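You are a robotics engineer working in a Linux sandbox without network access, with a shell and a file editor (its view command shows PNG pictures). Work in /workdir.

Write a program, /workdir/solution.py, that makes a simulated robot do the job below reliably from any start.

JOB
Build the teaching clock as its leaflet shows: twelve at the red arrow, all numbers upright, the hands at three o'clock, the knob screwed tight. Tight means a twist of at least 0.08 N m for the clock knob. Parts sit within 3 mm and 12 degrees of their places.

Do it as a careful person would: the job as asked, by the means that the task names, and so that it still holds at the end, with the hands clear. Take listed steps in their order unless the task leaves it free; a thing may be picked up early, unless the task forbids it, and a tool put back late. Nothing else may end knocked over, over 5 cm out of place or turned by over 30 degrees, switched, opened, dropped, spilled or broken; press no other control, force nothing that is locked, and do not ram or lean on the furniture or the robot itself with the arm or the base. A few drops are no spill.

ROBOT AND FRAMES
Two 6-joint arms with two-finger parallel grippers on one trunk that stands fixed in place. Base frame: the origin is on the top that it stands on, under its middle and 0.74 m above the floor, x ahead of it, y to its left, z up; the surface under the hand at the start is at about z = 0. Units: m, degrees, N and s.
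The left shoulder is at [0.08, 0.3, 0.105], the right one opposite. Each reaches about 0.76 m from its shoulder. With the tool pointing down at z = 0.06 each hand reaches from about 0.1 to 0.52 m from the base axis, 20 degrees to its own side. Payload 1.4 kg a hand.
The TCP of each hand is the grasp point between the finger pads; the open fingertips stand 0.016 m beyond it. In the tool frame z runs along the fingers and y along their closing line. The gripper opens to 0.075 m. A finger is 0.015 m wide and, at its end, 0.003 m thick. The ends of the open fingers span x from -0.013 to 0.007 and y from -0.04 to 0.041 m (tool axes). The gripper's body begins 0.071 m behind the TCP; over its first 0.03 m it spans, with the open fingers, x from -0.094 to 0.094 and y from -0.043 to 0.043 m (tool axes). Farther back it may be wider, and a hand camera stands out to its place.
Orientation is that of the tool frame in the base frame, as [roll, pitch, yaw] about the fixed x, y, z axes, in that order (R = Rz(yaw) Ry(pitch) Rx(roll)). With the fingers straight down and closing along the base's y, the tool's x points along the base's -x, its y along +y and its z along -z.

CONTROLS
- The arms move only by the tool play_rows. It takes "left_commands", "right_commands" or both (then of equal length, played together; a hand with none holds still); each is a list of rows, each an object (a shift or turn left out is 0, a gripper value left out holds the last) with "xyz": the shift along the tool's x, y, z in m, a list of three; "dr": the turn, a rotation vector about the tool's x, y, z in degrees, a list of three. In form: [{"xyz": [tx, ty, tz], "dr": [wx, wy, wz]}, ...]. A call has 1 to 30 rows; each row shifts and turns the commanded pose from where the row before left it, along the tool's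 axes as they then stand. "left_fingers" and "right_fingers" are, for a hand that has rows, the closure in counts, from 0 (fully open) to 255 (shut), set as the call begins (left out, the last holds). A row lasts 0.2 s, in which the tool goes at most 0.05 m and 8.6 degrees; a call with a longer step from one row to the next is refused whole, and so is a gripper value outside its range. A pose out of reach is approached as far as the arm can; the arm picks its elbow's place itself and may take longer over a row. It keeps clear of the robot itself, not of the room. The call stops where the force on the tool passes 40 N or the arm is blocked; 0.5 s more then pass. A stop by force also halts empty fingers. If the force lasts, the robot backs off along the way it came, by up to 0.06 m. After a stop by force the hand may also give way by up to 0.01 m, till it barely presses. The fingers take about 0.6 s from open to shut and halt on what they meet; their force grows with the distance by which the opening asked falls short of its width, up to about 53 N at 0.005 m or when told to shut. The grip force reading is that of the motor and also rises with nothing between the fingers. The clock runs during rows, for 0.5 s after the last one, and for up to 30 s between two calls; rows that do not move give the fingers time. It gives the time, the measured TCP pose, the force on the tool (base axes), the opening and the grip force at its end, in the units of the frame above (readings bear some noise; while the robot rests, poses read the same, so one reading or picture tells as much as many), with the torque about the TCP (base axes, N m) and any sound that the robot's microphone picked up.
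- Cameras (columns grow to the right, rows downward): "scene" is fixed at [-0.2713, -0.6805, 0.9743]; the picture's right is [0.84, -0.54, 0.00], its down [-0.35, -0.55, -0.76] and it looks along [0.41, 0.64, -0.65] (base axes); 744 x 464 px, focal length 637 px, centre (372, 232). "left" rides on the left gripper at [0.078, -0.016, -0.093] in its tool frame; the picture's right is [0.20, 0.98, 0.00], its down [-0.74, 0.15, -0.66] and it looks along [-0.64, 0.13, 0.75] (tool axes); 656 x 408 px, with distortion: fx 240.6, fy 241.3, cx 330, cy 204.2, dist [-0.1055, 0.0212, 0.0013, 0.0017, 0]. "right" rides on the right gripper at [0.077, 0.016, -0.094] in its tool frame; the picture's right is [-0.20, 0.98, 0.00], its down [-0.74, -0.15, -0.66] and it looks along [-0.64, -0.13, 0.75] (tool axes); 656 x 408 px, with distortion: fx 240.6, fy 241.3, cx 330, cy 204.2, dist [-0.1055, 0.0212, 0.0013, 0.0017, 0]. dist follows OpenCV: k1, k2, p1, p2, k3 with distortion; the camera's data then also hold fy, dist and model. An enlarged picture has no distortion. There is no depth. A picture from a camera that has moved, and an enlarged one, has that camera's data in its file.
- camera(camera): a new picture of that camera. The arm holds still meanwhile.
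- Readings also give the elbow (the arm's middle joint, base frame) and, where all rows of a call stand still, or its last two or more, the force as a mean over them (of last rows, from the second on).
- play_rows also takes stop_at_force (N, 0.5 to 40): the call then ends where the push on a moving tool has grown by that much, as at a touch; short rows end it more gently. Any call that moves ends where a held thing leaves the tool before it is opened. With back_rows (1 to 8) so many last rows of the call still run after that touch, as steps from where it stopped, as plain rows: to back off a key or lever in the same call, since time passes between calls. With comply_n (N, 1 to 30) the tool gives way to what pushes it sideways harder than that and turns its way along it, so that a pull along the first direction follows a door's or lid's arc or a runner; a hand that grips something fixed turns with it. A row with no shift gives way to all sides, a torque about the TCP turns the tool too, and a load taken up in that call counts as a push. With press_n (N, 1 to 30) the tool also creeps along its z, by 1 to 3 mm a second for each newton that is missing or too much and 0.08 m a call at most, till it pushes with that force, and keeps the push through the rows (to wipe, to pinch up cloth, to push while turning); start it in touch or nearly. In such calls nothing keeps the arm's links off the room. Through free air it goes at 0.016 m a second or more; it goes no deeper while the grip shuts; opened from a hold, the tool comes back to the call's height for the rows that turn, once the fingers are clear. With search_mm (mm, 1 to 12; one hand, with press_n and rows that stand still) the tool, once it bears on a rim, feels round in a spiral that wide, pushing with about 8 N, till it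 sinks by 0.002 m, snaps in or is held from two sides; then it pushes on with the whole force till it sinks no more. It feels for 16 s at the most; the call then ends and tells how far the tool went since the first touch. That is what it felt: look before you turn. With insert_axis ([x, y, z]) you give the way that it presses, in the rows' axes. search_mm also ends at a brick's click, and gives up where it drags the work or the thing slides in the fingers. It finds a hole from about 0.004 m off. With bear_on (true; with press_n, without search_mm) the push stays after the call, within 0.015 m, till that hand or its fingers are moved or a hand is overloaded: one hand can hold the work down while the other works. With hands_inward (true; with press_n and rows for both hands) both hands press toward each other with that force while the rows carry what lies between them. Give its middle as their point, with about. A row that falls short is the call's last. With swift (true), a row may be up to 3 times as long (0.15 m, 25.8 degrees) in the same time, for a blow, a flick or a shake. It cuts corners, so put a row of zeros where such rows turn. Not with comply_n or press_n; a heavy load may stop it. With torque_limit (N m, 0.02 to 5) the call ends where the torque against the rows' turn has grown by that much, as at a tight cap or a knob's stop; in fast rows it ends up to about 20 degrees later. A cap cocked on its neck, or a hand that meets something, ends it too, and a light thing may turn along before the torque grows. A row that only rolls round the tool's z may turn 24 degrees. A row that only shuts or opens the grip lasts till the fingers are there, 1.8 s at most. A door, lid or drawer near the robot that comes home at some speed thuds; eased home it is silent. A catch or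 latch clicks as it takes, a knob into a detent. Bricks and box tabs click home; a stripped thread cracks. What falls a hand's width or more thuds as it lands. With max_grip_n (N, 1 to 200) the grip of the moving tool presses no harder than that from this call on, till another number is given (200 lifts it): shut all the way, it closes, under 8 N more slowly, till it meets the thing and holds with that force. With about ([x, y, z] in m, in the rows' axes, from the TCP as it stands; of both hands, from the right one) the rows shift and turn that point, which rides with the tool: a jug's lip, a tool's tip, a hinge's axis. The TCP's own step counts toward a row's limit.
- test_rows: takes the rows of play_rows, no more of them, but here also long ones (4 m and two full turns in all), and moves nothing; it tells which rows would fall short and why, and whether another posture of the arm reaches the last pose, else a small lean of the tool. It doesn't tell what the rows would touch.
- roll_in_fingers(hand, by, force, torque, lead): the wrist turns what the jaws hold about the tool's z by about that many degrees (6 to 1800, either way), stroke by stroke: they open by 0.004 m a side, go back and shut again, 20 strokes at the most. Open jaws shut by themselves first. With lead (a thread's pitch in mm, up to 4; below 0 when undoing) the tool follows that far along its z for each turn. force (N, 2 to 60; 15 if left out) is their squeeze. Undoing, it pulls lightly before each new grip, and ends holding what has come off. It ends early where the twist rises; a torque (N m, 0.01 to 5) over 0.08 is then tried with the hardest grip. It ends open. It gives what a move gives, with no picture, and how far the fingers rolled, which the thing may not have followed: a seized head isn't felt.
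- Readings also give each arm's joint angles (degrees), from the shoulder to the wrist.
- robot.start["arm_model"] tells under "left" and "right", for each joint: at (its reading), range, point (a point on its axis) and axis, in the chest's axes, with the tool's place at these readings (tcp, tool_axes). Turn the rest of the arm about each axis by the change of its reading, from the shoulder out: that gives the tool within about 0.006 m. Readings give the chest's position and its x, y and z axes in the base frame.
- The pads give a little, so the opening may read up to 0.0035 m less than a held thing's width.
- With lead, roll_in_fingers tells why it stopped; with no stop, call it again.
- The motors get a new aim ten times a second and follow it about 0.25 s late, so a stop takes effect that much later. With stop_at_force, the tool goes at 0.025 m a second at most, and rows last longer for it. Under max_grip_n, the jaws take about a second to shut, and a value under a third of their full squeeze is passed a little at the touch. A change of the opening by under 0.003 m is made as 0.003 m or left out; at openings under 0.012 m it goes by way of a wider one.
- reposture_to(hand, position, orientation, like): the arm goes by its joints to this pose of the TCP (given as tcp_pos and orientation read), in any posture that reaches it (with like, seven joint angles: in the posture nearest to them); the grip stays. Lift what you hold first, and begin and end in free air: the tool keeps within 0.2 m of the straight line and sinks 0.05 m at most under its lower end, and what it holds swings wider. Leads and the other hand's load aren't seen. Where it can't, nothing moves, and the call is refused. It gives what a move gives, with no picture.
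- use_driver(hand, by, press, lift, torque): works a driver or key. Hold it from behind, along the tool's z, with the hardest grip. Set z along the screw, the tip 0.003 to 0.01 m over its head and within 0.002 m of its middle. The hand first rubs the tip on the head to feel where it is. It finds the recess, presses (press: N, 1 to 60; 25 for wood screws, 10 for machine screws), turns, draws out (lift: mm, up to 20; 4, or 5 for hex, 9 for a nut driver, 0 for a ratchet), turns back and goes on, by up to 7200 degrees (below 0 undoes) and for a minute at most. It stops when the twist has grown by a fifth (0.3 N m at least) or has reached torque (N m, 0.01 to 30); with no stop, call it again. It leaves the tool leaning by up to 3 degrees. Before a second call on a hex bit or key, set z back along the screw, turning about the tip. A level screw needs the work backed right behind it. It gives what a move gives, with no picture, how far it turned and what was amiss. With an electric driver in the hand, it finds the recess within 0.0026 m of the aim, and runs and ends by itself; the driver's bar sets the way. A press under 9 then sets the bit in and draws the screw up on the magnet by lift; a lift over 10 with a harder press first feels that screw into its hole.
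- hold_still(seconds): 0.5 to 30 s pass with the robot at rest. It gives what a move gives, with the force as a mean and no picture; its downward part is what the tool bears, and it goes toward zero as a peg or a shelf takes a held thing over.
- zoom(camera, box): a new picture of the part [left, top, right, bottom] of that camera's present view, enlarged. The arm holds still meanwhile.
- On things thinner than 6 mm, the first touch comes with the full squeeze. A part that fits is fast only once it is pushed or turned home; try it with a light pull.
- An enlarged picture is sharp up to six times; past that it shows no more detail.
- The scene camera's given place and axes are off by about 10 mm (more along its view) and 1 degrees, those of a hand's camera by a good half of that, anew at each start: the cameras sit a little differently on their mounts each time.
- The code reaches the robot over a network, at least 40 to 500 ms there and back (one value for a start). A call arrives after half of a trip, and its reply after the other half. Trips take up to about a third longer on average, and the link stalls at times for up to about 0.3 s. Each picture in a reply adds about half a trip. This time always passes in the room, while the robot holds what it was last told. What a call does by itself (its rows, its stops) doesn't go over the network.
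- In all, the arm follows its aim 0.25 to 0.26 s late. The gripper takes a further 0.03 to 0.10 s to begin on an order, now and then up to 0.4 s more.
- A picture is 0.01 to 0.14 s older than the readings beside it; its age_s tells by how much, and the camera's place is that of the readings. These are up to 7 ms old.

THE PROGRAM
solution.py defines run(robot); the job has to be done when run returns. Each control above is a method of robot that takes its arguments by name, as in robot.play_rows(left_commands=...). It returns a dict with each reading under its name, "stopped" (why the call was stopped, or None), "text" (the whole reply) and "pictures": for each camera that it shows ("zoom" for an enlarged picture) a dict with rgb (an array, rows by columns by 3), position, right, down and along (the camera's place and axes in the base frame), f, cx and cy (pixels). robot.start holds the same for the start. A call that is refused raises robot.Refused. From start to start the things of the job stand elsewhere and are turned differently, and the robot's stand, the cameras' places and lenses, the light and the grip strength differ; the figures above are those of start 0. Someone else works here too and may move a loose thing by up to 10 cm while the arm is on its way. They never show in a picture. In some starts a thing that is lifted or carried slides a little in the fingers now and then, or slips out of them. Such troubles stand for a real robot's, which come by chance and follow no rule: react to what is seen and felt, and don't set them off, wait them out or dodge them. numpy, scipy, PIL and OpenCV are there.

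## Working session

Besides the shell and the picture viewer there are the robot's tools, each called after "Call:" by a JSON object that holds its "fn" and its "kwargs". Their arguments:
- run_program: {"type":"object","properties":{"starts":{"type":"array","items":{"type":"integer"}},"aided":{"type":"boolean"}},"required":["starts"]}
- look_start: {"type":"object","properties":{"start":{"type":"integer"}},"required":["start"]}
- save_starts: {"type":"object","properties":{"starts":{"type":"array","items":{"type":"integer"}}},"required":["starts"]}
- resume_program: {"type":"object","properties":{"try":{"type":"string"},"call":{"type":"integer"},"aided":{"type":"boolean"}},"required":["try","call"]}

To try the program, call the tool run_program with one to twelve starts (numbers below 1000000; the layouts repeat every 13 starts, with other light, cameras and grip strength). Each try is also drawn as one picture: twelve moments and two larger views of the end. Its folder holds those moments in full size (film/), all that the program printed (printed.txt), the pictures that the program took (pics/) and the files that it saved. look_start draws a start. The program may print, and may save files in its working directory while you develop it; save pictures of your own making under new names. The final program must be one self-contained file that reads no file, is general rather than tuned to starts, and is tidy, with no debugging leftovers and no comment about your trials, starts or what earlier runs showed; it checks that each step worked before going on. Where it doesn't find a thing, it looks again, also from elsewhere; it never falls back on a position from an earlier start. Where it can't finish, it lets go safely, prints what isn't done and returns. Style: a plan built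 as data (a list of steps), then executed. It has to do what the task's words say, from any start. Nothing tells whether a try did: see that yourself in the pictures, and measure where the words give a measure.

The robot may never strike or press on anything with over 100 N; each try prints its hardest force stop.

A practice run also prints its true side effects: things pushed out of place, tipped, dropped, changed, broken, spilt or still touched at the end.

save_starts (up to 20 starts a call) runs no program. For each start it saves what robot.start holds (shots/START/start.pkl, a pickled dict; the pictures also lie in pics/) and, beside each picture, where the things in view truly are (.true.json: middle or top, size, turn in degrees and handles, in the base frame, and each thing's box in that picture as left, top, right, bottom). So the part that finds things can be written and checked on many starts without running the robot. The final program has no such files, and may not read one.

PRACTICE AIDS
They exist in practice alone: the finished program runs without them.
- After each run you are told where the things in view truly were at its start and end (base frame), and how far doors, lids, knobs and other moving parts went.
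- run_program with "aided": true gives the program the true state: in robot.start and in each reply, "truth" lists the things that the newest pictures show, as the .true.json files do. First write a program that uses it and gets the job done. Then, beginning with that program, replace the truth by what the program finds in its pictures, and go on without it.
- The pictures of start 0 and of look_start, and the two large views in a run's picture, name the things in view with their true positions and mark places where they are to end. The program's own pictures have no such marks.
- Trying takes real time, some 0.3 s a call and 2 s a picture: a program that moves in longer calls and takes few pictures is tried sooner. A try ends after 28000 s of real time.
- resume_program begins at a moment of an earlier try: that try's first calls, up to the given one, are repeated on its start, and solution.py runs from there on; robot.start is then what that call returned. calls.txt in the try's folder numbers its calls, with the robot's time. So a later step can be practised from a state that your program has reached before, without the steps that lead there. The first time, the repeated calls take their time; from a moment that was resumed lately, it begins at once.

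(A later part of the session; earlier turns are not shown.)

View /workdir/tmp/a.png

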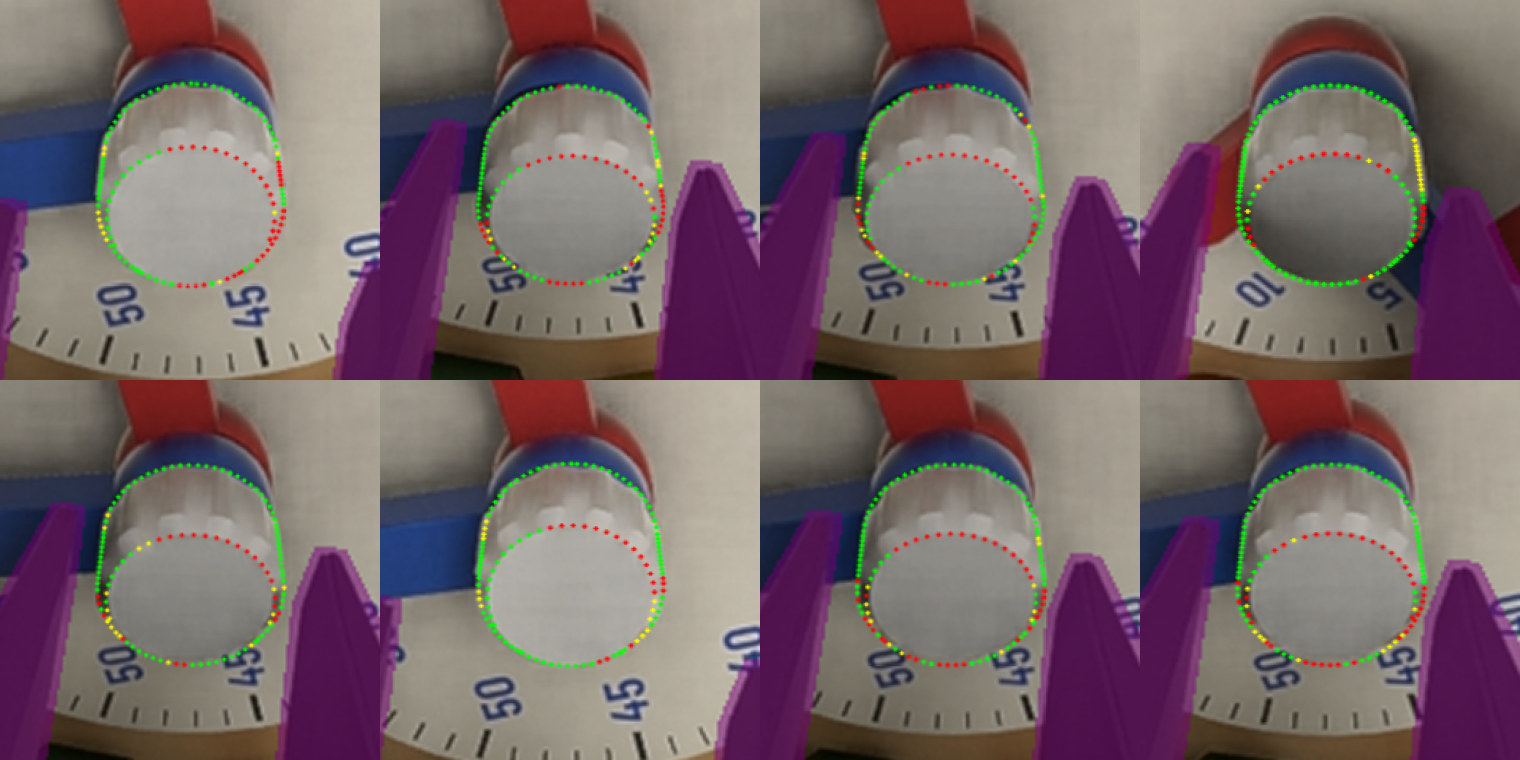

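```bash
cd /workdir; ls; wc -l src/*.py; cat src/80_job.py
```

```text
dev
pics
runs
shots
solution.py
src
src_old
start0
tmp
   155 src/10_geometry.py
    58 src/15_body.py
    62 src/20_kit.py
    62 src/21_numerals.py
   281 src/30_vision.py
    82 src/32_fingers.py
   132 src/34_parts.py
   107 src/40_calibration.py
   139 src/50_room.py
   253 src/55_finding.py
   230 src/60_hand.py
   107 src/65_planner.py
    99 src/70_grips.py
   190 src/80_job.py
   240 src/82_survey.py
   382 src/85_skills.py
    57 src/90_plan.py
  2636 total


# ---------------------------------------------------------------------------
# The work place: what is known of it, and moving about in it
# ---------------------------------------------------------------------------

def cube(centre, half):
    return centre + prism(box(half, half), -half / 2, half / 2)


class Workshop:
    def __init__(self, robot):
        self.robot = robot
        self.random = np.random.default_rng(0)
        self.calibration = Calibration()
        self.hands = [Hand(robot, side, self.calibration) for side in SIDES]
        self.scene = SceneCamera(robot, self.calibration)
        arms = [part for hand in self.hands for part in hand.body(hand.q)[:2]]
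        self.room = Room(np.vstack([*arms, MAST_BALLS, lift(self.scene.eye[:3, 3], 0.05)]))
        self.board_known = False
        self.loose = {}  # the poses of the parts that lie about
        self.last_seen = {}  # where parts got lost
        self.strangers = []  # colours and places of small things that were not recognised
        self.seated = []
        self.shunned = []  # postures in which something went wrong

    @property
    def board(self):
        return self.calibration.board

    def other(self, hand):
        return self.hands[hand is self.hands[0]]

    def places(self):
        return {**self.loose, **{shape: self.board @ shape.seat for shape in self.seated}}

    def lose(self, shape, point):
        self.last_seen[shape] = np.array(point[:2])
        self.loose.pop(shape, None)
        if shape in self.seated:
            self.seated.remove(shape)

    def solids(self, without=()):
        found = board_solids(self.board) if self.board_known else []
        found += [standing_solid(apply(T, piece)) for shape, T in self.places().items() if shape not in without
                  for piece in shape.pieces]
        return found + [standing_solid(point + prism(ellipse(0.018, 0.018, 8), -0.012, 0.013))
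                        for colour, point in self.strangers if colour != "grey"]

    def space(self, hand, opening=None, without=(), carrying=True):
        load = placed(hand.load[1], load_balls(hand.load[0])) if hand.load and carrying else None
        return Space(hand, self.other(hand), self.room, self.solids(without), opening, load)

    def travel(self, hand, q, opening=None, onward=None):
        """Takes the arm to the posture q; the way on from there to the posture onward has to be open too."""
        space = self.space(hand, max(hand.opening, opening or 0))
        corners = space.path(hand.q, q, self.random)
        ends = np.array([q] if onward is None else [q, onward])
        if corners is not None and space.gaps(ends)[:, 1].min() < 0.03 and not hand.accepts([*corners, *ends[1:]]):
            corners = None
        stopped = "no free way" if corners is None else hand.follow(corners, opening=opening)
        for _ in range(2):
            if not stopped and norm(hand.pose[:3, 3] - hand.real(q)[:3, 3]) > 0.01:
                stopped = "something holds it back" if _ else hand.follow([hand.q, q])
        if stopped:
            self.shunned.append((hand.name, ends[-1]))
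            raise Trouble(f"the {hand.name} arm does not get there: {stopped}")

    def park(self, hand):
        """Folds the arm up, turned away from the other one if there is room."""
        if hand.parked:
            return
        q = RAD * np.array([(turret, *folded, 90, 0) for turret in (-60, -45, -30, -15, 0, 15)
                            for folded in ((-12, 105, 75), (-22, 90, 80), (-22, 70, 80))])
        gap = np.minimum(self.space(hand).gaps(q)[:, :2], 0.045).min(1)
        best = q[np.argmax(gap - 0.0008 * np.arange(len(q)) - 0.01 * shun_cost(hand, q, self.shunned))]
        if abs(hand.q - best).max() > 5 * RAD:
            self.travel(hand, best)
        hand.parked = True

    def go(self, hand, q, opening=None, onward=None):
        """Travels, with the other arm out of the way."""
        self.park(self.other(hand))
        self.travel(hand, q, opening, onward)

    def cover(self, view):
        """Marks everything in the view that the robot covers as hidden."""
        view.hide_balls(MAST_BALLS)
        for hand in self.hands:
            arm, grip, tool = hand.body(hand.q)
            view.hide_balls(np.vstack([arm, foot_balls(hand.name)]))
            if hand is view.camera:
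                for piece in finger_pieces(hand.opening):
                    view.hide(apply(tool, piece))
                view.hide_balls(grip[:len(HAND_BALLS) - 4])
            else:
                view.hide_balls(grip)
        view.hidden = cv2.dilate(view.hidden, np.ones((5, 5), np.uint8))
        return view

    def snap(self, camera, points=None):
        return self.cover(camera.snap(points))

    def look(self, camera):
        """A whole picture, which also adds to the map of the room."""
        view = self.snap(camera)
        self.room.take(view)
        return view

    def without(self, view, shapes):
        """The view with these parts, where they are thought to be, marked as hidden too."""
        masked = copy.copy(view)
        masked.hidden, masked.slope_maps = view.hidden.copy(), {}
        places = self.places()
        places.update({hand.load[0]: hand.pose @ hand.load[1] for hand in self.hands if hand.load})
        for shape in shapes:
            for piece in shape.pieces if shape in places else []:
                masked.hide(apply(places[shape], piece + 0.001 * unit(piece - piece.mean(0))))
        return masked

    def random_postures(self, hand, turret, count):
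        """Postures in which the hand is off the table and points downward, with the poses of its camera."""
        low, high = (turret - 0.9, -0.6, 0.6, 0.0, 0.8, -1.9), (turret + 0.9, 1.3, 2.5, 1.47, 2.35, 1.9)
        q = self.random.uniform(low, high, (count, 6))
        tool = hand.real(q)
        keep = usable(q) & (tool[:, 2, 2] < -0.5) & (tool[:, 2, 3] > 0.1)
        return q[keep], tool[keep] @ inv(hand.grip)

    def best_free(self, hand, q, cost):
        """Those of the cheaper postures that are free, the best first, with their costs."""
        cost = cost + shun_cost(hand, q, self.shunned)
        order = np.argsort(cost)[:600]
        order = order[self.space(hand, FULL_OPENING).is_free(q[order], 1.2)] if len(order) else order
        return q[order], cost[order]

    def viewpoints(self, hand, points, distance):
        """Free postures from which the hand's camera sees the points from about that far."""
        middle = points.mean(0)
        q, eye = self.random_postures(hand, hand.turret_toward(middle), 16000)
        local = np.einsum("nij,pj->npi", inv(eye), lift(points, 1.0))[..., :3]
        ray = middle - eye[:, :3, 3]
        centre = local.mean(1)
        cost = 3 * abs(np.log(norm(ray) / distance)) + 6 * (1 + unit(ray)[:, 2]) \
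            + 4 * np.maximum(centre[:, 1] / norm(centre) + 0.2, 0) + 3 * (1 - hand.in_sight(local, 0.03).mean(1))
        shown = hand.in_sight(centre, 0.1)
        return self.best_free(hand, q[shown], cost[shown])

    def watch(self, points, distance):
        """Brings the better placed hand to where it sees the points, and gives that hand."""
        options = [(cost[0] + hand.parked, hand, q[0]) for hand in self.hands
                   for q, cost in [self.viewpoints(hand, points, distance)] if len(q) and hand.calibrated]
        if not options:
            raise Trouble("no hand can look there")
        _, hand, q = min(options, key=lambda option: option[0])
        self.go(hand, q, None if hand.load else FULL_OPENING)
        return hand

    def scout(self, wanted):
        """Brings a hand to where it overlooks most of the wanted ground, and gives that hand."""
        cells = self.random.choice(wanted.size, 150, p=wanted.ravel() / wanted.sum())
        points = lift(MAP.reshape(-1, 2)[cells], 0.0)
        options = []
        for hand in self.hands:
            q, eye = self.random_postures(hand, hand.turret_toward(points[0]), 4000)
            ray = points - eye[:, None, :3, 3]
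            local = ray @ eye[:, :3, :3]
            shown = hand.in_sight(local, 0.08) & (local[..., 1] < -0.12 * local[..., 2]) & (norm(ray) < 0.6)
            q, cost = self.best_free(hand, q, -(shown * np.clip(-unit(ray)[..., 2] - 0.35, 0, 0.4)).mean(1))
            options += [(cost[0] * (0.8 if hand.parked else 1), hand, q[0])] if len(q) else []
        if not options:
            raise Trouble("no hand can look round")
        _, hand, q = min(options, key=lambda option: option[0])
        self.go(hand, q, None if hand.load else FULL_OPENING)
        return hand

    def lookouts(self, wanted, count):
        """Pictures of the wanted ground: by a hand that is out already, from afar, then by scouting."""
        cameras = [hand for hand in self.hands if not hand.parked] + [self.scene]
        for number in range(count):
            if number < len(cameras):
                camera = cameras[number]
                for hand in self.hands if camera is self.scene else []:
                    self.park(hand)
            else:
                camera = self.scout(wanted * np.where(self.room.table, 1, np.where(self.room.seen, 0.02, 0.4)))
            view = self.look(camera)
            yield view
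            local = apply(inv(view.pose), lift(MAP, 0.0))
            shown = view.visible(view.pixels(local)) & (local[..., 2] > 0.03) & (norm(local) < view.f / 300)
            wanted = wanted * np.where(shown, 0.25 if camera is self.scene else 0.08, 1)
```

```bash
cd /workdir; cat src/82_survey.py
```

```text
# ---------------------------------------------------------------------------
# Finding out where things are
# ---------------------------------------------------------------------------

def around(point, spread):
    """Weights on the map that fall off with the distance from the point."""
    return np.exp(-(norm(MAP - point[:2]) / spread) ** 4) + 1e-6


def is_home(shape, offset):
    """Whether a part at that offset from its seat is in its pocket, or on the post."""
    if offset is None:
        return False
    miss = step_of(offset)
    if shape in BLOCKS:
        return norm(miss[:2]) < 0.0025 and miss[2] < 0.0025 and norm(miss[3:]) < 8 * RAD
    return norm(miss[:2]) < 0.004 and miss[2] < (0.007 if shape is KNOB else 0.003)


class Surveyor(Workshop):
    def wake(self):
        """Takes a first look from where the cameras are, then lifts the arms and folds them up."""
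        if not self.room.views:
            for camera in [self.scene, *self.hands]:
                self.look(camera)
            for hand in self.hands:
                stopped = hand.follow([hand.q, hand.q - (0, 30 * RAD, 0, 0, 0, 0)], 0.8)
                if stopped:
                    raise Trouble(f"the {hand.name} arm was stopped: {stopped}")
            self.look(self.scene)
        for hand in self.hands:
            self.park(hand)

    def fit_board(self, view, guess, reach):
        reaches = [r for r in (0.025, 0.015, 0.01, 0.006, 0.004, 0.002, 0.001, 0.0007) if r <= reach]
        empty = [number for number, shape in enumerate(BLOCKS, 1) if shape not in self.seated]
        T = inv(view.pose) @ guess
        prior = near_pose(T, 0.01 + reach, 2 * RAD + 2 * reach)
        fit = fit_pose(self.without(view, SHAPES), board_model(empty), T, reaches, prior)
        return fit if fit and fit.support > 0.55 and fit.count > 40 else None

    def see_board(self, view, guesses=()):
        """Locates the board in the view and learns from it; gives its fit, or None."""
        fit = self.fit_board(view, self.board, 0.004) if self.board_known else None
        if not fit:
            guesses = [*guesses, *spot_board(view)] + [self.board] * self.board_known
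            fits = [self.fit_board(view, guess, 0.025) for guess in guesses]
            fits = [self.fit_board(view, view.pose @ rough.pose @ flat(0, 0, hours * np.pi / 6), 0.002)
                    for rough in fits if rough for hours in range(12)]
            fit = max(filter(None, fits), key=lambda found: found.support, default=None)
        if fit:
            camera = view.camera
            if not self.board_known:
                self.calibration.restart_board(view.pose @ fit.pose)
            if not self.calibration.take(lambda state: camera.anchor_pose(view, state), fit, camera.grip):
                return None
            self.board_known = True
            camera.place(view)
            self.room.clear(self.board[:3, 3], BOARD_RADIUS + 0.01)
        return fit

    def find_board(self):
        wanted = around(self.board[:3, 3], 0.2) if self.board_known else around(np.array([0.35, 0.1]), 0.45)
        for view in self.lookouts(wanted, 8):
            for guess in spot_board(view):
                if view.camera in self.hands and not self.learn_fingers(view.camera):
                    continue
                if self.see_board(self.snap(view.camera, cube(guess[:3, 3], 0.14)), [guess]):
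                    return
        raise Trouble("the board is not found")

    def learn_fingers(self, hand):
        """Finds out, once, where the fingers are in front of the hand's camera."""
        if not hand.fingers_known:
            view = hand.snap(apply(hand.pose, prism(box(0.03, 0.065), -0.03, 0.03)))
            fit = find_fingers(view, inv(hand.mount), hand.opening)
            if fit and fit.support > 0.68:
                hand.grip, hand.fingers_known = fit.pose, True
        return hand.fingers_known

    def calibrate(self, hand):
        """Looks at the board from several sides, to learn where the hand truly is."""
        visited, good = [], 0
        for distance in (0.3, 0.25, 0.2, 0.17, 0.2, 0.25, 0.3, 0.2):
            q, cost = self.viewpoints(hand, apply(self.board, lift(ellipse(0.09, 0.09, 8), BOARD_TOP)), distance)
            for earlier in visited:
                cost = cost + 2.5 * np.exp(-(norm((q - earlier) * (1, 1, 1, 1.5, 1.5, 0.6)) / 0.7) ** 2)
            if len(q):
                self.go(hand, q[cost.argmin()], FULL_OPENING)
                visited.append(hand.q)
                good += bool(self.learn_fingers(hand) and self.see_board(self.snap(hand, cube(self.board[:3, 3], 0.13))))
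                if good >= 2 and not hand.calibrated:
                    hand.calibrated = True
                    self.scene.calibrated = self.calibration.knows_scene()
                    self.room.redraw()
                if good in (1, 2, 3):
                    self.look(hand)
            if good == 5:
                break
        if not hand.calibrated:
            self.find_board()
            raise Trouble(f"the {hand.name} camera does not see the board")
        self.room.redraw()

    def level_at(self, point):
        return BOARD_TOP if norm(point[:2] - self.board[:2, 3]) < BOARD_RADIUS else 0.0

    def note(self, shape, T):
        """Notes a part's pose, and forgets what else was thought to be there."""
        point = apply(T, shape.middle)
        for other, pose in list(self.loose.items()):
            if other is not shape and norm(apply(pose, other.middle) - point) < 0.017:
                self.lose(other, point)
        self.strangers = [(colour, place) for colour, place in self.strangers if norm(place - point) > 0.025]
        self.loose[shape] = T
        self.room.clear(point, shape.radius + 0.025)

    def unexplained(self, view, bare, colours):
        """Patches of paint on the table or the board that belong to no part whose place is known."""
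        masked = self.without(view, self.seated + [hand.load[0] for hand in self.hands if hand.load])
        masked.hide(apply(self.board, lift(grown(ARROW, 0.002), DIAL_TOP)))
        for blob in find_blobs(masked, colours):
            known = [view.project(apply(T, shape.middle)) for shape, T in self.loose.items() if shape.colour == blob.colour]
            if any(norm(uv - blob.uv.mean(0)) < 0.018 * blob.scale for uv in known):
                continue
            ring = blob.uv.mean(0) + heading(np.arange(24) * 15 * RAD) * (0.5 * blob.length + 0.012) * blob.scale
            ring = ring[view.visible(ring)]
            if self.level_at(blob.middle) or (len(ring) > 5 and view.read(ring, bare).mean() > 0.3):
                yield blob

    def identify(self, view, colours, enlarge=True):
        """Recognises the parts in the view that are not accounted for."""
        bare = np.float32(bare_table(view))
        self.strangers = [(colour, place) for colour, place in self.strangers
                          if view.read(view.project(place + 0.006 * np.eye(3)), bare).min() < 1
                          or not view.visible(view.project(place)) or view.scale(place) < 0]
        for blob in list(self.unexplained(view, bare, colours)):
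            free = [shape for shape in SHAPES if shape.colour == blob.colour and shape not in self.seated
                    and not any(hand.load and hand.load[0] is shape for hand in self.hands)]
            if not free or norm(blob.middle - self.board[:3, 3]) > 0.65:
                continue
            close, patch = view, blob
            if enlarge and blob.shown > 0.6:
                close = self.snap(view.camera, cube(blob.middle, 0.02 + 0.6 * blob.length))
                patches = find_blobs(self.without(close, self.seated), [blob.colour])
                patch = min(patches, key=lambda other: norm(other.middle - blob.middle), default=None)
            if not patch:
                continue
            best = patch.shown > 0.6 and recognise(close, patch, free, self.level_at(blob.middle))
            if best and (best[0] > 1.65 or (best[1] not in self.loose and (patch.shown > 0.95 or not enlarge))):
                self.note(best[1], close.pose @ best[2].pose)
            elif all(norm(place - blob.middle) > 0.025 for _, place in self.strangers):
                self.strangers.append((blob.colour, blob.middle))

    def search(self, shapes, count):
        """Looks round, and more closely at strangers, until these parts are found or the lookouts are spent."""
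        def missing():
            return [shape for shape in shapes if shape not in self.loose and shape not in self.seated]

        wanted = 0.1 * around(self.board[:3, 3], 0.48)
        for shape in missing():
            wanted = wanted + (around(self.last_seen[shape], 0.13) if shape in self.last_seen else 0)
        lookouts, visited = self.lookouts(wanted, count), []
        for number in range(2 * count):
            if not missing():
                return
            leads = [place for colour, place in self.strangers if any(shape.colour == colour for shape in missing())
                     and all(norm(place - earlier) > 0.03 for earlier in visited)]
            if leads and (number >= 3 or len(shapes) == 1):
                visited.append(max(leads, key=lambda place: wanted[cell_of(place)]))
                view = self.look(self.watch(cube(visited[-1], 0.03), 0.22))
            else:
                view = next(lookouts, None)
            if view:
                self.identify(view, sorted({shape.colour for shape in SHAPES if shape not in self.loose}))

    def see_part(self, view, shape):
        """Locates a loose part in the view, near where it was; tells whether that worked."""
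        point = apply(self.loose[shape], shape.middle)
        others = self.without(view, [s for s in SHAPES if s is not shape and s.colour == shape.colour])
        fit = track(others, shape, self.loose[shape], 0.008)
        fit = fit and best_turn(others, shape, fit)
        if fit and fit.support > (0.6 if shape is KNOB else 0.8):
            self.note(shape, view.pose @ fit.pose)
        else:
            self.lose(shape, point)
            self.identify(view, [shape.colour], enlarge=False)
        return shape in self.loose

    def see_load(self, view, hand, sunk=0.0, fresh=False):
        """Locates the part between the fingers, whose lowest sunk metres may be hidden."""
        shape, held = hand.load
        others = self.without(view, [s for s in self.seated if s.colour == shape.colour and s in BLOCKS])
        fit = track_held(others if shape in POINTERS else view, shape, hand.grip, held, sunk, fresh)
        if fit:
            hand.load = shape, inv(hand.grip) @ fit.pose
        return fit

    def see_seated(self, view, shape, board):
        """The pose of a part in the frame of its seat, or None if it is not seen near there."""
        seat = board.pose @ shape.seat
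        model = upper_part(shape, BOARD_TOP - POCKET_FLOOR if shape in BLOCKS else 0)
        above = SHAPES[SHAPES.index(shape) + 1:] if shape in POINTERS else []
        others = self.without(view, [s for s in self.seated if s is not shape and (s.colour == shape.colour or s in above)])
        starts, tolerance = [seat], ((0.002, 0.002, 0.002), (2, 2, 10))
        if shape is KNOB:
            starts, tolerance = [shifted(shape.seat, dz=dz) for dz in np.arange(0, 0.011, 0.001)], ((0.001, 0.001, 0.004), 0.5)
            starts = [board.pose @ T for T in starts]
        elif shape in POINTERS:
            starts = [seat @ frame(turn(2, spin) @ turn(0, droop)) for spin in np.arange(-40, 41, 2) * RAD
                      for droop in (0, -4 * RAD, -8 * RAD)]
            tolerance = (0.001, (3, 1, 5))
        elif shape.is_round:
            starts = [seat @ flat(0, 0, spin) for spin in np.arange(-36, 37, 6) * RAD]
        start = max(starts, key=lambda T: edge_scores(others, model, T, np.zeros((1, 3)))[0])
        prior = near_pose(start, tolerance[0], np.multiply(tolerance[1], RAD))
        fit = fit_pose(others, model, start, [0.002, 0.001, 0.0007], prior, 12)
        return inv(seat) @ fit.pose if fit and fit.support > 0.5 else None

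    def sight_board(self, hand, points):
        """A picture of the points by that hand, with the board's fit in it."""
        view = self.snap(hand, points)
        board = self.see_board(view)
        if not board:
            self.find_board()
            raise Trouble("the board was not seen where it had been")
        return view, board

    def sight_seated(self, shapes, hand=None):
        """How these parts sit, by that hand from where it is and, if need be, from elsewhere."""
        found = {}
        for distance in (None, 0.17, 0.22, 0.14):
            left = [shape for shape in shapes if not is_home(shape, found.get(shape))]
            if left and (distance or hand):
                points = np.vstack([cube((self.board @ shape.seat)[:3, 3], shape.radius + 0.035) for shape in left])
                view, board = self.sight_board(self.watch(points, distance) if distance else hand, points)
                found.update({shape: self.see_seated(view, shape, board) for shape in left})
        return found
```

```bash
cd /workdir; cat src/85_skills.py src/90_plan.py
```

```text
# ---------------------------------------------------------------------------
# Handling the parts
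# ---------------------------------------------------------------------------

HARDEST_GRIP = 200


class Handler(Surveyor):
    def grip_costs(self, hand, shape, T, grips, play):
        """How awkward each grip is on the part at T, with the fingers that much wider than the part."""
        poses = T @ np.array([grip.pose for grip in grips])
        widths = np.round([grip.width for grip in grips], 3)
        cost = np.array([grip.cost for grip in grips])
        for width in set(widths):
            space = self.space(hand, width + play, [shape], carrying=False)
            cost[widths == width] += posture_cost(space, poses[widths == width], self.shunned)
        return cost

    def seat_costs(self, hand, shape, grips):
        cost = self.grip_costs(hand, shape, self.board @ shape.seat, grips, RELEASE_PLAY)
        return np.resize(cost.reshape(-1, len(LEANS)).min(0), len(cost)) if shape is KNOB else cost

    def fetch(self, shape):
        """Takes the part in a grip with which it can be seated, and gives the hand."""
        shifted_already = inspected = False
        for _ in range(7):
            self.search([shape], 7)
            if shape not in self.loose:
                raise Trouble(f"the {shape.name} is not found")
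            T = levelled(self.loose[shape])
            grips = grips_of(shape, T)
            choices = [(hand, grip) for hand in self.hands for grip in grips]
            take = seat = np.full(max(len(choices), 1), np.inf)
            if grips:
                take = np.concatenate([self.grip_costs(hand, shape, T, grips, GRIP_PLAY) for hand in self.hands])
            if grips and is_upright(T):
                seat = np.concatenate([self.seat_costs(hand, shape, grips) for hand in self.hands])
            if (take + seat).min() < take.min() + seat.min() + (20 if shifted_already else 2.2):
                hand, grip = choices[(take + seat).argmin()]
                if self.pick(hand, shape, grip):
                    return hand
            elif np.isfinite(take.min()):
                tilts = np.array([best_leans(inv(grip.pose))[1][0] for _, grip in choices])
                hand, grip = choices[(take + 12 * tilts).argmin()]
                if self.pick(hand, shape, grip):
                    self.put_down(hand)
                    shifted_already = True
            elif not inspected:
                inspected = True
                self.inspect(shape)
            else:
                self.drag(shape)
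        raise Trouble(f"the {shape.name} can't be taken")

    def inspect(self, shape):
        """Looks at a part and at what is round it from near by."""
        points = cube(apply(self.loose[shape], shape.middle), shape.radius + 0.04)
        hand = self.watch(points, 0.2)
        self.look(hand)
        self.see_part(self.snap(hand, points), shape)

    def sight_part(self, hand, shape, margin):
        """Looks at a loose part from over it; tells whether it lies about as was thought."""
        before = self.loose[shape]
        view = self.snap(hand, cube(apply(before, shape.middle), shape.radius + margin))
        if not self.see_part(view, shape):
            return False
        if margin > 0.02:
            self.identify(view, [colour for colour in BLOCK_COLOURS[:6] if colour != shape.colour], enlarge=False)
        if shape is KNOB:
            self.loose[shape] = flat(*self.loose[shape][:2, 3], yaw_of(before), self.loose[shape][2, 3])
        change = step_of(inv(before) @ self.loose[shape])
        return norm(change[:2]) < 0.025 and norm(change[3:]) < 20 * RAD

    def pick(self, hand, shape, grip):
        """Takes the part up; tells whether it was there to be taken in that way."""
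        def goal():
            return levelled(self.loose[shape]) @ grip.pose

        top = apply(self.loose[shape], shape.corners)[:, 2].max()
        hover = shifted(goal(), dz=max(HOVER, top + 0.02 - goal()[2, 3] + FINGER_END))
        self.go(hand, hand.solve(hover), min(grip.width + 0.03, FULL_OPENING), hand.solve(goal()))
        if not self.sight_part(hand, shape, 0.035):
            return False
        if not np.isfinite(self.grip_costs(hand, shape, levelled(self.loose[shape]), [grip], GRIP_PLAY)[0]):
            return False
        self.shunned.append((hand.name, hand.solve(goal())))
        hand.reach(shifted(goal(), dz=top + 0.008 - goal()[2, 3] + FINGER_END), 0.003, opening=grip.width + GRIP_PLAY)
        if not self.sight_part(hand, shape, 0.01):
            hand.rise(0.015)
            return False
        hand.reach(goal(), 0.002, pace=0.2)
        hand.wait(4, opening=0.0, max_grip_n=HARDEST_GRIP)
        if abs(hand.opening - grip.width + 0.001) > 0.004:
            raise Trouble(f"the fingers missed the {shape.name}")
        self.shunned.pop()
        lifted = shifted(goal(), dz=HOVER)
        held = inv(hand.pose) @ self.loose.pop(shape)
        hand.load = shape, shifted(held, dy=-apply(held, shape.middle * (shape in BLOCKS))[1])
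        self.see_load(self.snap(hand, cube(apply(hand.pose @ held, shape.middle), shape.radius + 0.008)), hand, fresh=True)
        hand.reach(lifted, 0.005)
        return True

    def free_spots(self, shape):
        """Places on the table, well within its edges, where there is room for the part and the fingers."""
        inland = ndimage.distance_transform_edt(ndimage.binary_closing(self.room.table, iterations=3)) > 0.05 / MAP_CELL
        points = MAP[::3, ::3][(inland & (norm(MAP - self.board[:2, 3]) < 0.38))[::3, ::3]]
        spheres = lift(lift(points, 0.0), shape.radius)
        sides = [solid[1:][np.arange(FACES + 1) % FACES] for solid in self.solids()]
        return points[np.minimum(solid_gaps(spheres, sides), self.room.gaps(spheres)) > 0.025]

    def retake_costs(self, shape, poses):
        """How awkward it would be to take the part from these poses in one of the best grips for seating it."""
        grips = grips_of(shape)
        cost = np.full(len(poses), 30.0)
        for hand in self.hands:
            seat = self.seat_costs(hand, shape, grips)
            for k in np.argsort(seat)[:3]:
                space = self.space(hand, grips[k].width + GRIP_PLAY, carrying=False)
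                cost = np.minimum(cost, seat[k] + posture_cost(space, poses @ grips[k].pose))
        return cost

    def put_down(self, hand):
        """Sets the held part on the table, as upright as can be, where it is easy to take again."""
        shape, held = hand.load
        self.see_load(self.snap(hand, cube(apply(hand.pose @ held, shape.middle), shape.radius + 0.02)), hand)
        held = hand.load[1]
        spots = self.free_spots(shape)
        places = np.array([flat(*spot, yaw) for spot in spots for yaw in np.arange(12) * 30 * RAD]).reshape(-1, 4, 4)
        for lean in best_leans(held)[0]:
            rest = tool_pose(np.zeros(3), 0.0, lean) @ held
            rest = shifted(rest, *-apply(rest, shape.middle)[:2], -apply(rest, shape.corners)[:, 2].min())
            space = self.space(hand, hand.opening + GRIP_PLAY, carrying=False)
            cost = posture_cost(space, places @ rest @ inv(held), self.shunned) + 2 * norm(places[:, :2, 3] - hand.pose[:2, 3])
            best = np.argsort(cost)[:min(np.isfinite(cost).sum(), 400)]
            if len(best):
                break
        else:
            raise Trouble(f"there is no place to put the {shape.name} down")
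        cost = cost[best] + (self.retake_costs(shape, places[best] @ levelled(rest)) if is_upright(rest) else 0)
        place = places[best[cost.argmin()]] @ rest
        goal = shifted(place @ inv(held), dz=0.001)
        self.go(hand, hand.solve(shifted(goal, dz=HOVER)), onward=hand.solve(goal))
        hand.glide([goal], 0.15, stop_at_force=18)
        self.let_go(hand)
        if is_upright(place):
            self.note(shape, flat(*place[:2, 3], yaw_of(place)))
        else:
            self.lose(shape, place[:3, 3])

    def let_go(self, hand):
        hand.wait(3, opening=hand.opening + RELEASE_PLAY)
        hand.load = None
        hand.rise(HOVER)

    def drag(self, shape):
        raise Trouble(f"the {shape.name} is out of reach")

    def recover(self):
        """Leaves both hands empty and up off the table."""
        for hand in self.hands:
            if hand.load:
                hand.wait(2)
                if hand.opening < 0.006:
                    self.lose(hand.load[0], hand.pose[:3, 3])
                    hand.load = None
            if hand.pose[2, 3] < FINGER_END + POST_TOP:
                if hand.load:
                    hand.rise(HOVER)
                else:
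                    self.let_go(hand)
            if hand.load:
                self.put_down(hand)


# ---------------------------------------------------------------------------
# Building the clock
# ---------------------------------------------------------------------------

THREAD_PITCH, THREAD_LENGTH = 0.001, 0.003
KNOB_OPENING, LONGEST_STROKE = 0.036, 160 * RAD


class Builder(Handler):
    def sight_seat(self, hand, sunk=0.0):
        """Looks at the held part and the board; gives the part's pose in the board's frame."""
        for _ in range(2):
            shape, held = hand.load
            view = self.snap(hand, cube((hand.pose @ held)[:3, 3], 0.065))
            if not self.see_load(view, hand, sunk) and (hand.opening < 0.006 or not sunk):
                raise Trouble(f"the {shape.name} is not seen in the fingers")
            fit = self.see_board(view) or self.see_board(self.look(hand))
            if fit:
                return inv(fit.pose) @ hand.grip @ hand.load[1]
        return None

    def carried_to(self, hand, now, aim):
        """The tool's pose that takes the held part from now to aim, both in the board's frame."""
        return self.board @ aim @ inv(now) @ inv(self.board) @ hand.pose

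    def turned_seat(self, hand):
        """The held part's seat in the board's frame, the knob's turned to suit the arm."""
        shape, held = hand.load
        seats = np.array([shape.seat])
        if shape is KNOB:
            seats = np.array([shape.seat @ flat(0, 0, yaw, THREAD_LENGTH) for yaw in np.arange(24) * 15 * RAD])
        poses = self.board @ seats @ inv(held)
        cost = posture_cost(self.space(hand, hand.opening + 0.002, carrying=False), flat(0, 0, 0, 0.002) @ poses)
        if np.isinf(cost.min()):
            raise Trouble(f"the {shape.name} can't be seated as it is held")
        return seats[(cost + abs(np.nan_to_num(hand.solve(poses)[:, 5]))).argmin()]

    def align(self, hand, mouth):
        """Brings the held part to just over the mouth of its seat, by eye; gives the seat and the tool's pose."""
        now = None
        for _ in range(8):
            seat = self.turned_seat(hand)
            aim = shifted(seat, dz=mouth + 0.005 - seat[2, 3])
            miss = step_of(inv(aim) @ (inv(self.board) @ hand.pose @ hand.load[1] if now is None else now))
            if norm(miss[:2]) > 0.012 or norm(miss[3:]) > 35 * RAD:
                over = self.board @ shifted(seat, dz=max(mouth + 0.015, POST_TOP + 0.009) - seat[2, 3])
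                self.go(hand, hand.solve(over @ inv(hand.load[1])), onward=hand.solve(self.board @ aim @ inv(hand.load[1])))
            elif now is not None:
                if norm(miss[:2]) < 0.0025 and abs(miss[2]) < 0.003 and norm(miss[3:]) < 2 * RAD:
                    return seat, self.carried_to(hand, now, aim)
                hand.reach(self.carried_to(hand, now, aim), 0.003, pace=0.2)
            now = self.sight_seat(hand)
            if now is None:
                self.find_board()
        raise Trouble(f"the {hand.load[0].name} does not come over its place")

    def insert(self, hand):
        """Lowers the held part into its seat, feeling round for the way in if it meets a rim."""
        shape = hand.load[0]
        mouth = BOARD_TOP if shape in BLOCKS else POST_TOP

        def has_sunk():
            self.calibration.loosen_board(0.002, RAD)
            now = self.sight_seat(hand, mouth - seat[2, 3] + 0.001 if shape in BLOCKS else 1e-4)
            if now is None:
                raise Trouble("the board is not seen")
            miss = step_of(inv(seat) @ now)
            if shape in BLOCKS:
                return norm(miss[:2]) < 0.003 and miss[2] < 0.003 and norm(miss[3:]) < 7 * RAD
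            return norm(miss[:2]) < 0.006 and miss[2] < 0.003

        for attempt in range(3):
            seat, goal = self.align(hand, mouth)
            hand.glide([shifted(goal, dz=-0.002), shifted(goal, dz=seat[2, 3] - mouth - 0.0065)], 0.06, stop_at_force=18)
            for _ in range(2 if attempt or shape not in BLOCKS else 0):
                if has_sunk():
                    return
                hand.press(8, search_mm=5)
            if has_sunk():
                return
            hand.reach(goal, 0.003, pace=0.15)
        raise Trouble(f"the {shape.name} does not go into its place")

    def seat(self, shape):
        if shape in self.seated:
            return
        hand = self.fetch(shape)
        self.insert(hand)
        self.let_go(hand)
        self.seated.append(shape)
        self.check([shape], hand)

    def check(self, shapes=None, hand=None):
        """Makes sure that the parts sit in their places; those that don't count as loose again."""
        found = self.sight_seated(list(self.seated) if shapes is None else shapes, hand)
        astray = [shape for shape, offset in found.items() if not is_home(shape, offset)]
        for shape in astray:
            self.lose(shape, (self.board @ shape.seat)[:3, 3])
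        if astray:
            raise Trouble("out of place: " + ", ".join(shape.name for shape in astray))

    def orbit(self, hand, start, angle, pace, drop=0.0, **options):
        """Turns the tool, from start in the board's frame, about the post; tells why it stopped, if it did."""
        shares = np.linspace(0, 1, int(abs(angle) / (3 * RAD)) + 2)
        q = hand.solve(np.array([self.board @ flat(0, 0, share * angle, -share * drop) @ start for share in shares]))
        if not (joint_margin(q) > 0).all():
            raise Trouble(f"the {hand.name} arm has no room to turn")
        return hand.play(rows_through(np.concatenate([[hand.aim], forward(hand.name, q)]), pace), **options)

    def plan_strokes(self):
        """The hand, its grip on the knob, and the first and last yaw of the longest clockwise stroke."""
        yaws = -np.arange(144) * 5 * RAD
        options = []
        for hand in self.hands:
            space = self.space(hand, KNOB_OPENING, [KNOB])
            for lean in LEANS:
                poses = np.array([self.board @ KNOB.seat @ flat(0, 0, yaw) @ knob_grip(lean) for yaw in yaws[:72]])
                q, cost = hand.solve(poses), np.tile(posture_cost(space, poses, self.shunned), 2)
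                smooth = np.tile(abs(q - np.roll(q, 1, 0)).max(1) < 0.4, 2) & (cost < 3.5)
                for first in np.flatnonzero(cost[:72] < 3.5):
                    count = np.argmin(np.append(smooth[first + 1:][:round(LONGEST_STROKE / (5 * RAD))], False))
                    merit = count - 4 * cost[first:first + count + 1].mean() - abs(lean) / (2 * RAD) - hand.parked
                    options += [(merit, hand, knob_grip(lean), yaws[first], yaws[first + count])] * int(count >= 6)
        if not options:
            raise Trouble("no hand can turn the knob")
        return max(options, key=lambda option: option[0])[1:]

    def knob_height(self, hand):
        """How far the knob stands above its seat."""
        self.calibration.loosen_board(0.001, RAD)
        view, board = self.sight_board(hand, cube(apply(self.board, (0, 0, 0.04)), 0.06))
        offset = self.see_seated(view, KNOB, board)
        if not is_home(KNOB, offset):
            self.check([KNOB])
            raise Trouble("the knob is not seen between the fingers")
        return offset[2, 3]

    def tighten(self):
        """Screws the knob down, stroke by stroke, until it is at its seat and resists three times running."""
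        def pose(yaw, height):
            return KNOB.seat @ flat(0, 0, yaw, height) @ grip

        hand, grip, first, last = self.plan_strokes()
        over = self.board @ pose(first, 0.025)
        self.go(hand, hand.solve(over), KNOB_OPENING + 0.01, hand.solve(self.board @ pose(first, 0.0)))
        yaw, total, stalls, firm = first, 0.0, 0, False
        while total < 20 * np.pi and stalls < 6:
            height = self.knob_height(hand)
            if (stalls >= 3 and height < 0.0015) or (total > 12 * np.pi and height < 0.001):
                hand.rise(HOVER)
                return
            hand.reach(self.board @ pose(yaw, height), 0.002, pace=0.2, opening=KNOB_OPENING)
            hand.wait(6, opening=0.0, max_grip_n=20 if firm else 15)
            stroke = max(last - yaw, -45 * RAD) if firm else last - yaw
            stopped = self.orbit(hand, pose(yaw, height), stroke, 0.25 if firm else 0.7,
                                 -stroke / (2 * np.pi) * THREAD_PITCH, torque_limit=0.15 if firm else 0.1)
            now = yaw + stroke + wrap(yaw_of(inv(self.board) @ hand.pose @ inv(grip)) - yaw - stroke)
            total += abs(yaw - now)
            firm = bool(stopped)
            stalls = stalls + 1 if stopped and yaw - now < 15 * RAD else 0
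            hand.wait(3, opening=KNOB_OPENING)
            yaw = now
            if yaw - last < min(40 * RAD, first - last - 5 * RAD):
                self.orbit(hand, pose(yaw, height), first - yaw, 1.0)
                yaw = first
        raise Trouble("the knob does not come down tight")

    def turn_pointer(self, shape, angle):
        """Takes the blade loosely between the fingers and turns it about the post by that angle."""
        point = np.array([0, 0.7 * shape.length])
        lowest = 0.003 if shape is HOUR_HAND else 0.001
        grips = [Grip(grip_at(point, yaw, lean, lowest), 0.015, (lean / (22 * RAD)) ** 2)
                 for yaw in (np.pi / 2, -np.pi / 2) for lean in LEANS]
        now = shape.seat @ flat(0, 0, -angle)
        cost = [sum(self.grip_costs(hand, shape, self.board @ T, grips, play) for T in (now, shape.seat) for play in (0, 0.014))
                for hand in self.hands]
        side, k = np.unravel_index(np.argmin(cost), np.shape(cost))
        if np.isinf(cost[side][k]):
            raise Trouble(f"no hand can turn the {shape.name}")
        hand, start = self.hands[side], now @ grips[k].pose
        self.go(hand, hand.solve(shifted(self.board @ start, dz=HOVER)), 0.029, hand.solve(self.board @ start))
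        self.sight_board(hand, cube(apply(self.board, (0, 0, 0.04)), 0.07))
        hand.reach(self.board @ start, 0.002, pace=0.2)
        hand.wait(3, opening=0.015)
        self.orbit(hand, start, angle, 0.1)
        hand.wait(3, opening=0.029)
        hand.rise(HOVER)
        self.calibration.loosen_board(0.002, 3 * RAD)

    def set_pointers(self):
        """Turns the hands to three o'clock where the knob has dragged them along."""
        for _ in range(4):
            found = self.sight_seated(POINTERS)
            if not all(is_home(shape, found[shape]) for shape in POINTERS):
                raise Trouble("the clock's hands are not seen on the post")
            shape = max(POINTERS, key=lambda pointer: abs(yaw_of(found[pointer])))
            if abs(yaw_of(found[shape])) < 6 * RAD:
                return
            self.turn_pointer(shape, -yaw_of(found[shape]))
            self.tighten()
        raise Trouble("the clock's hands do not stay at three o'clock")

    def withdraw(self):
        for hand in self.hands:
            self.park(hand)


# ---------------------------------------------------------------------------
# The plan
# ---------------------------------------------------------------------------

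class Step(NamedTuple):
    title: str
    action: Callable
    arguments: tuple = ()
    needs: tuple = ()  # titles of steps that must have worked
    tries: int = 3


def seating(shape, needs):
    return Step(f"put the {shape.name} in its place", Builder.seat, (shape,), needs, tries=5)


def make_plan(builder):
    wake = Step("lift the arms", Builder.wake)
    board = Step("find the board", Builder.find_board, needs=(wake.title,))
    ready = (board.title,)
    cameras = [Step(f"set the {hand.name} camera by the board", Builder.calibrate, (hand,), ready) for hand in builder.hands]
    parts = Step("look for the parts", Builder.search, (SHAPES, 6), ready)
    blocks = [seating(shape, ready) for shape in BLOCKS]
    check = Step("check the blocks", Builder.check, needs=ready)
    hour = seating(HOUR_HAND, ready)
    minute = seating(MINUTE_HAND, (hour.title,))
    knob = seating(KNOB, (minute.title,))
    tight = Step("screw the knob tight", Builder.tighten, needs=(knob.title,))
    time = Step("set the hands to three o'clock", Builder.set_pointers, needs=(tight.title,))
    clear = Step("take the hands clear", Builder.withdraw)
    return [wake, board, *cameras, parts, *blocks, check, *blocks, hour, minute, knob, tight, time, clear]


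def attempt(builder, step):
    """Tries a step as often as it allows; gives what went wrong last, or None."""
    builder.shunned.clear()
    for _ in range(step.tries):
        try:
            builder.recover()
            step.action(builder, *step.arguments)
            return None
        except (Trouble, builder.robot.Refused, np.linalg.LinAlgError) as error:
            trouble = str(error)
    return trouble


def run(robot):
    builder = Builder(robot)
    troubles = {}
    for step in make_plan(builder):
        blocked = [title for title in step.needs if troubles[title]]
        troubles[step.title] = f"could not {blocked[0]}" if blocked else attempt(builder, step)
    for title, trouble in troubles.items():
        if trouble:
            print(f"Not done: {title} ({trouble})")
```

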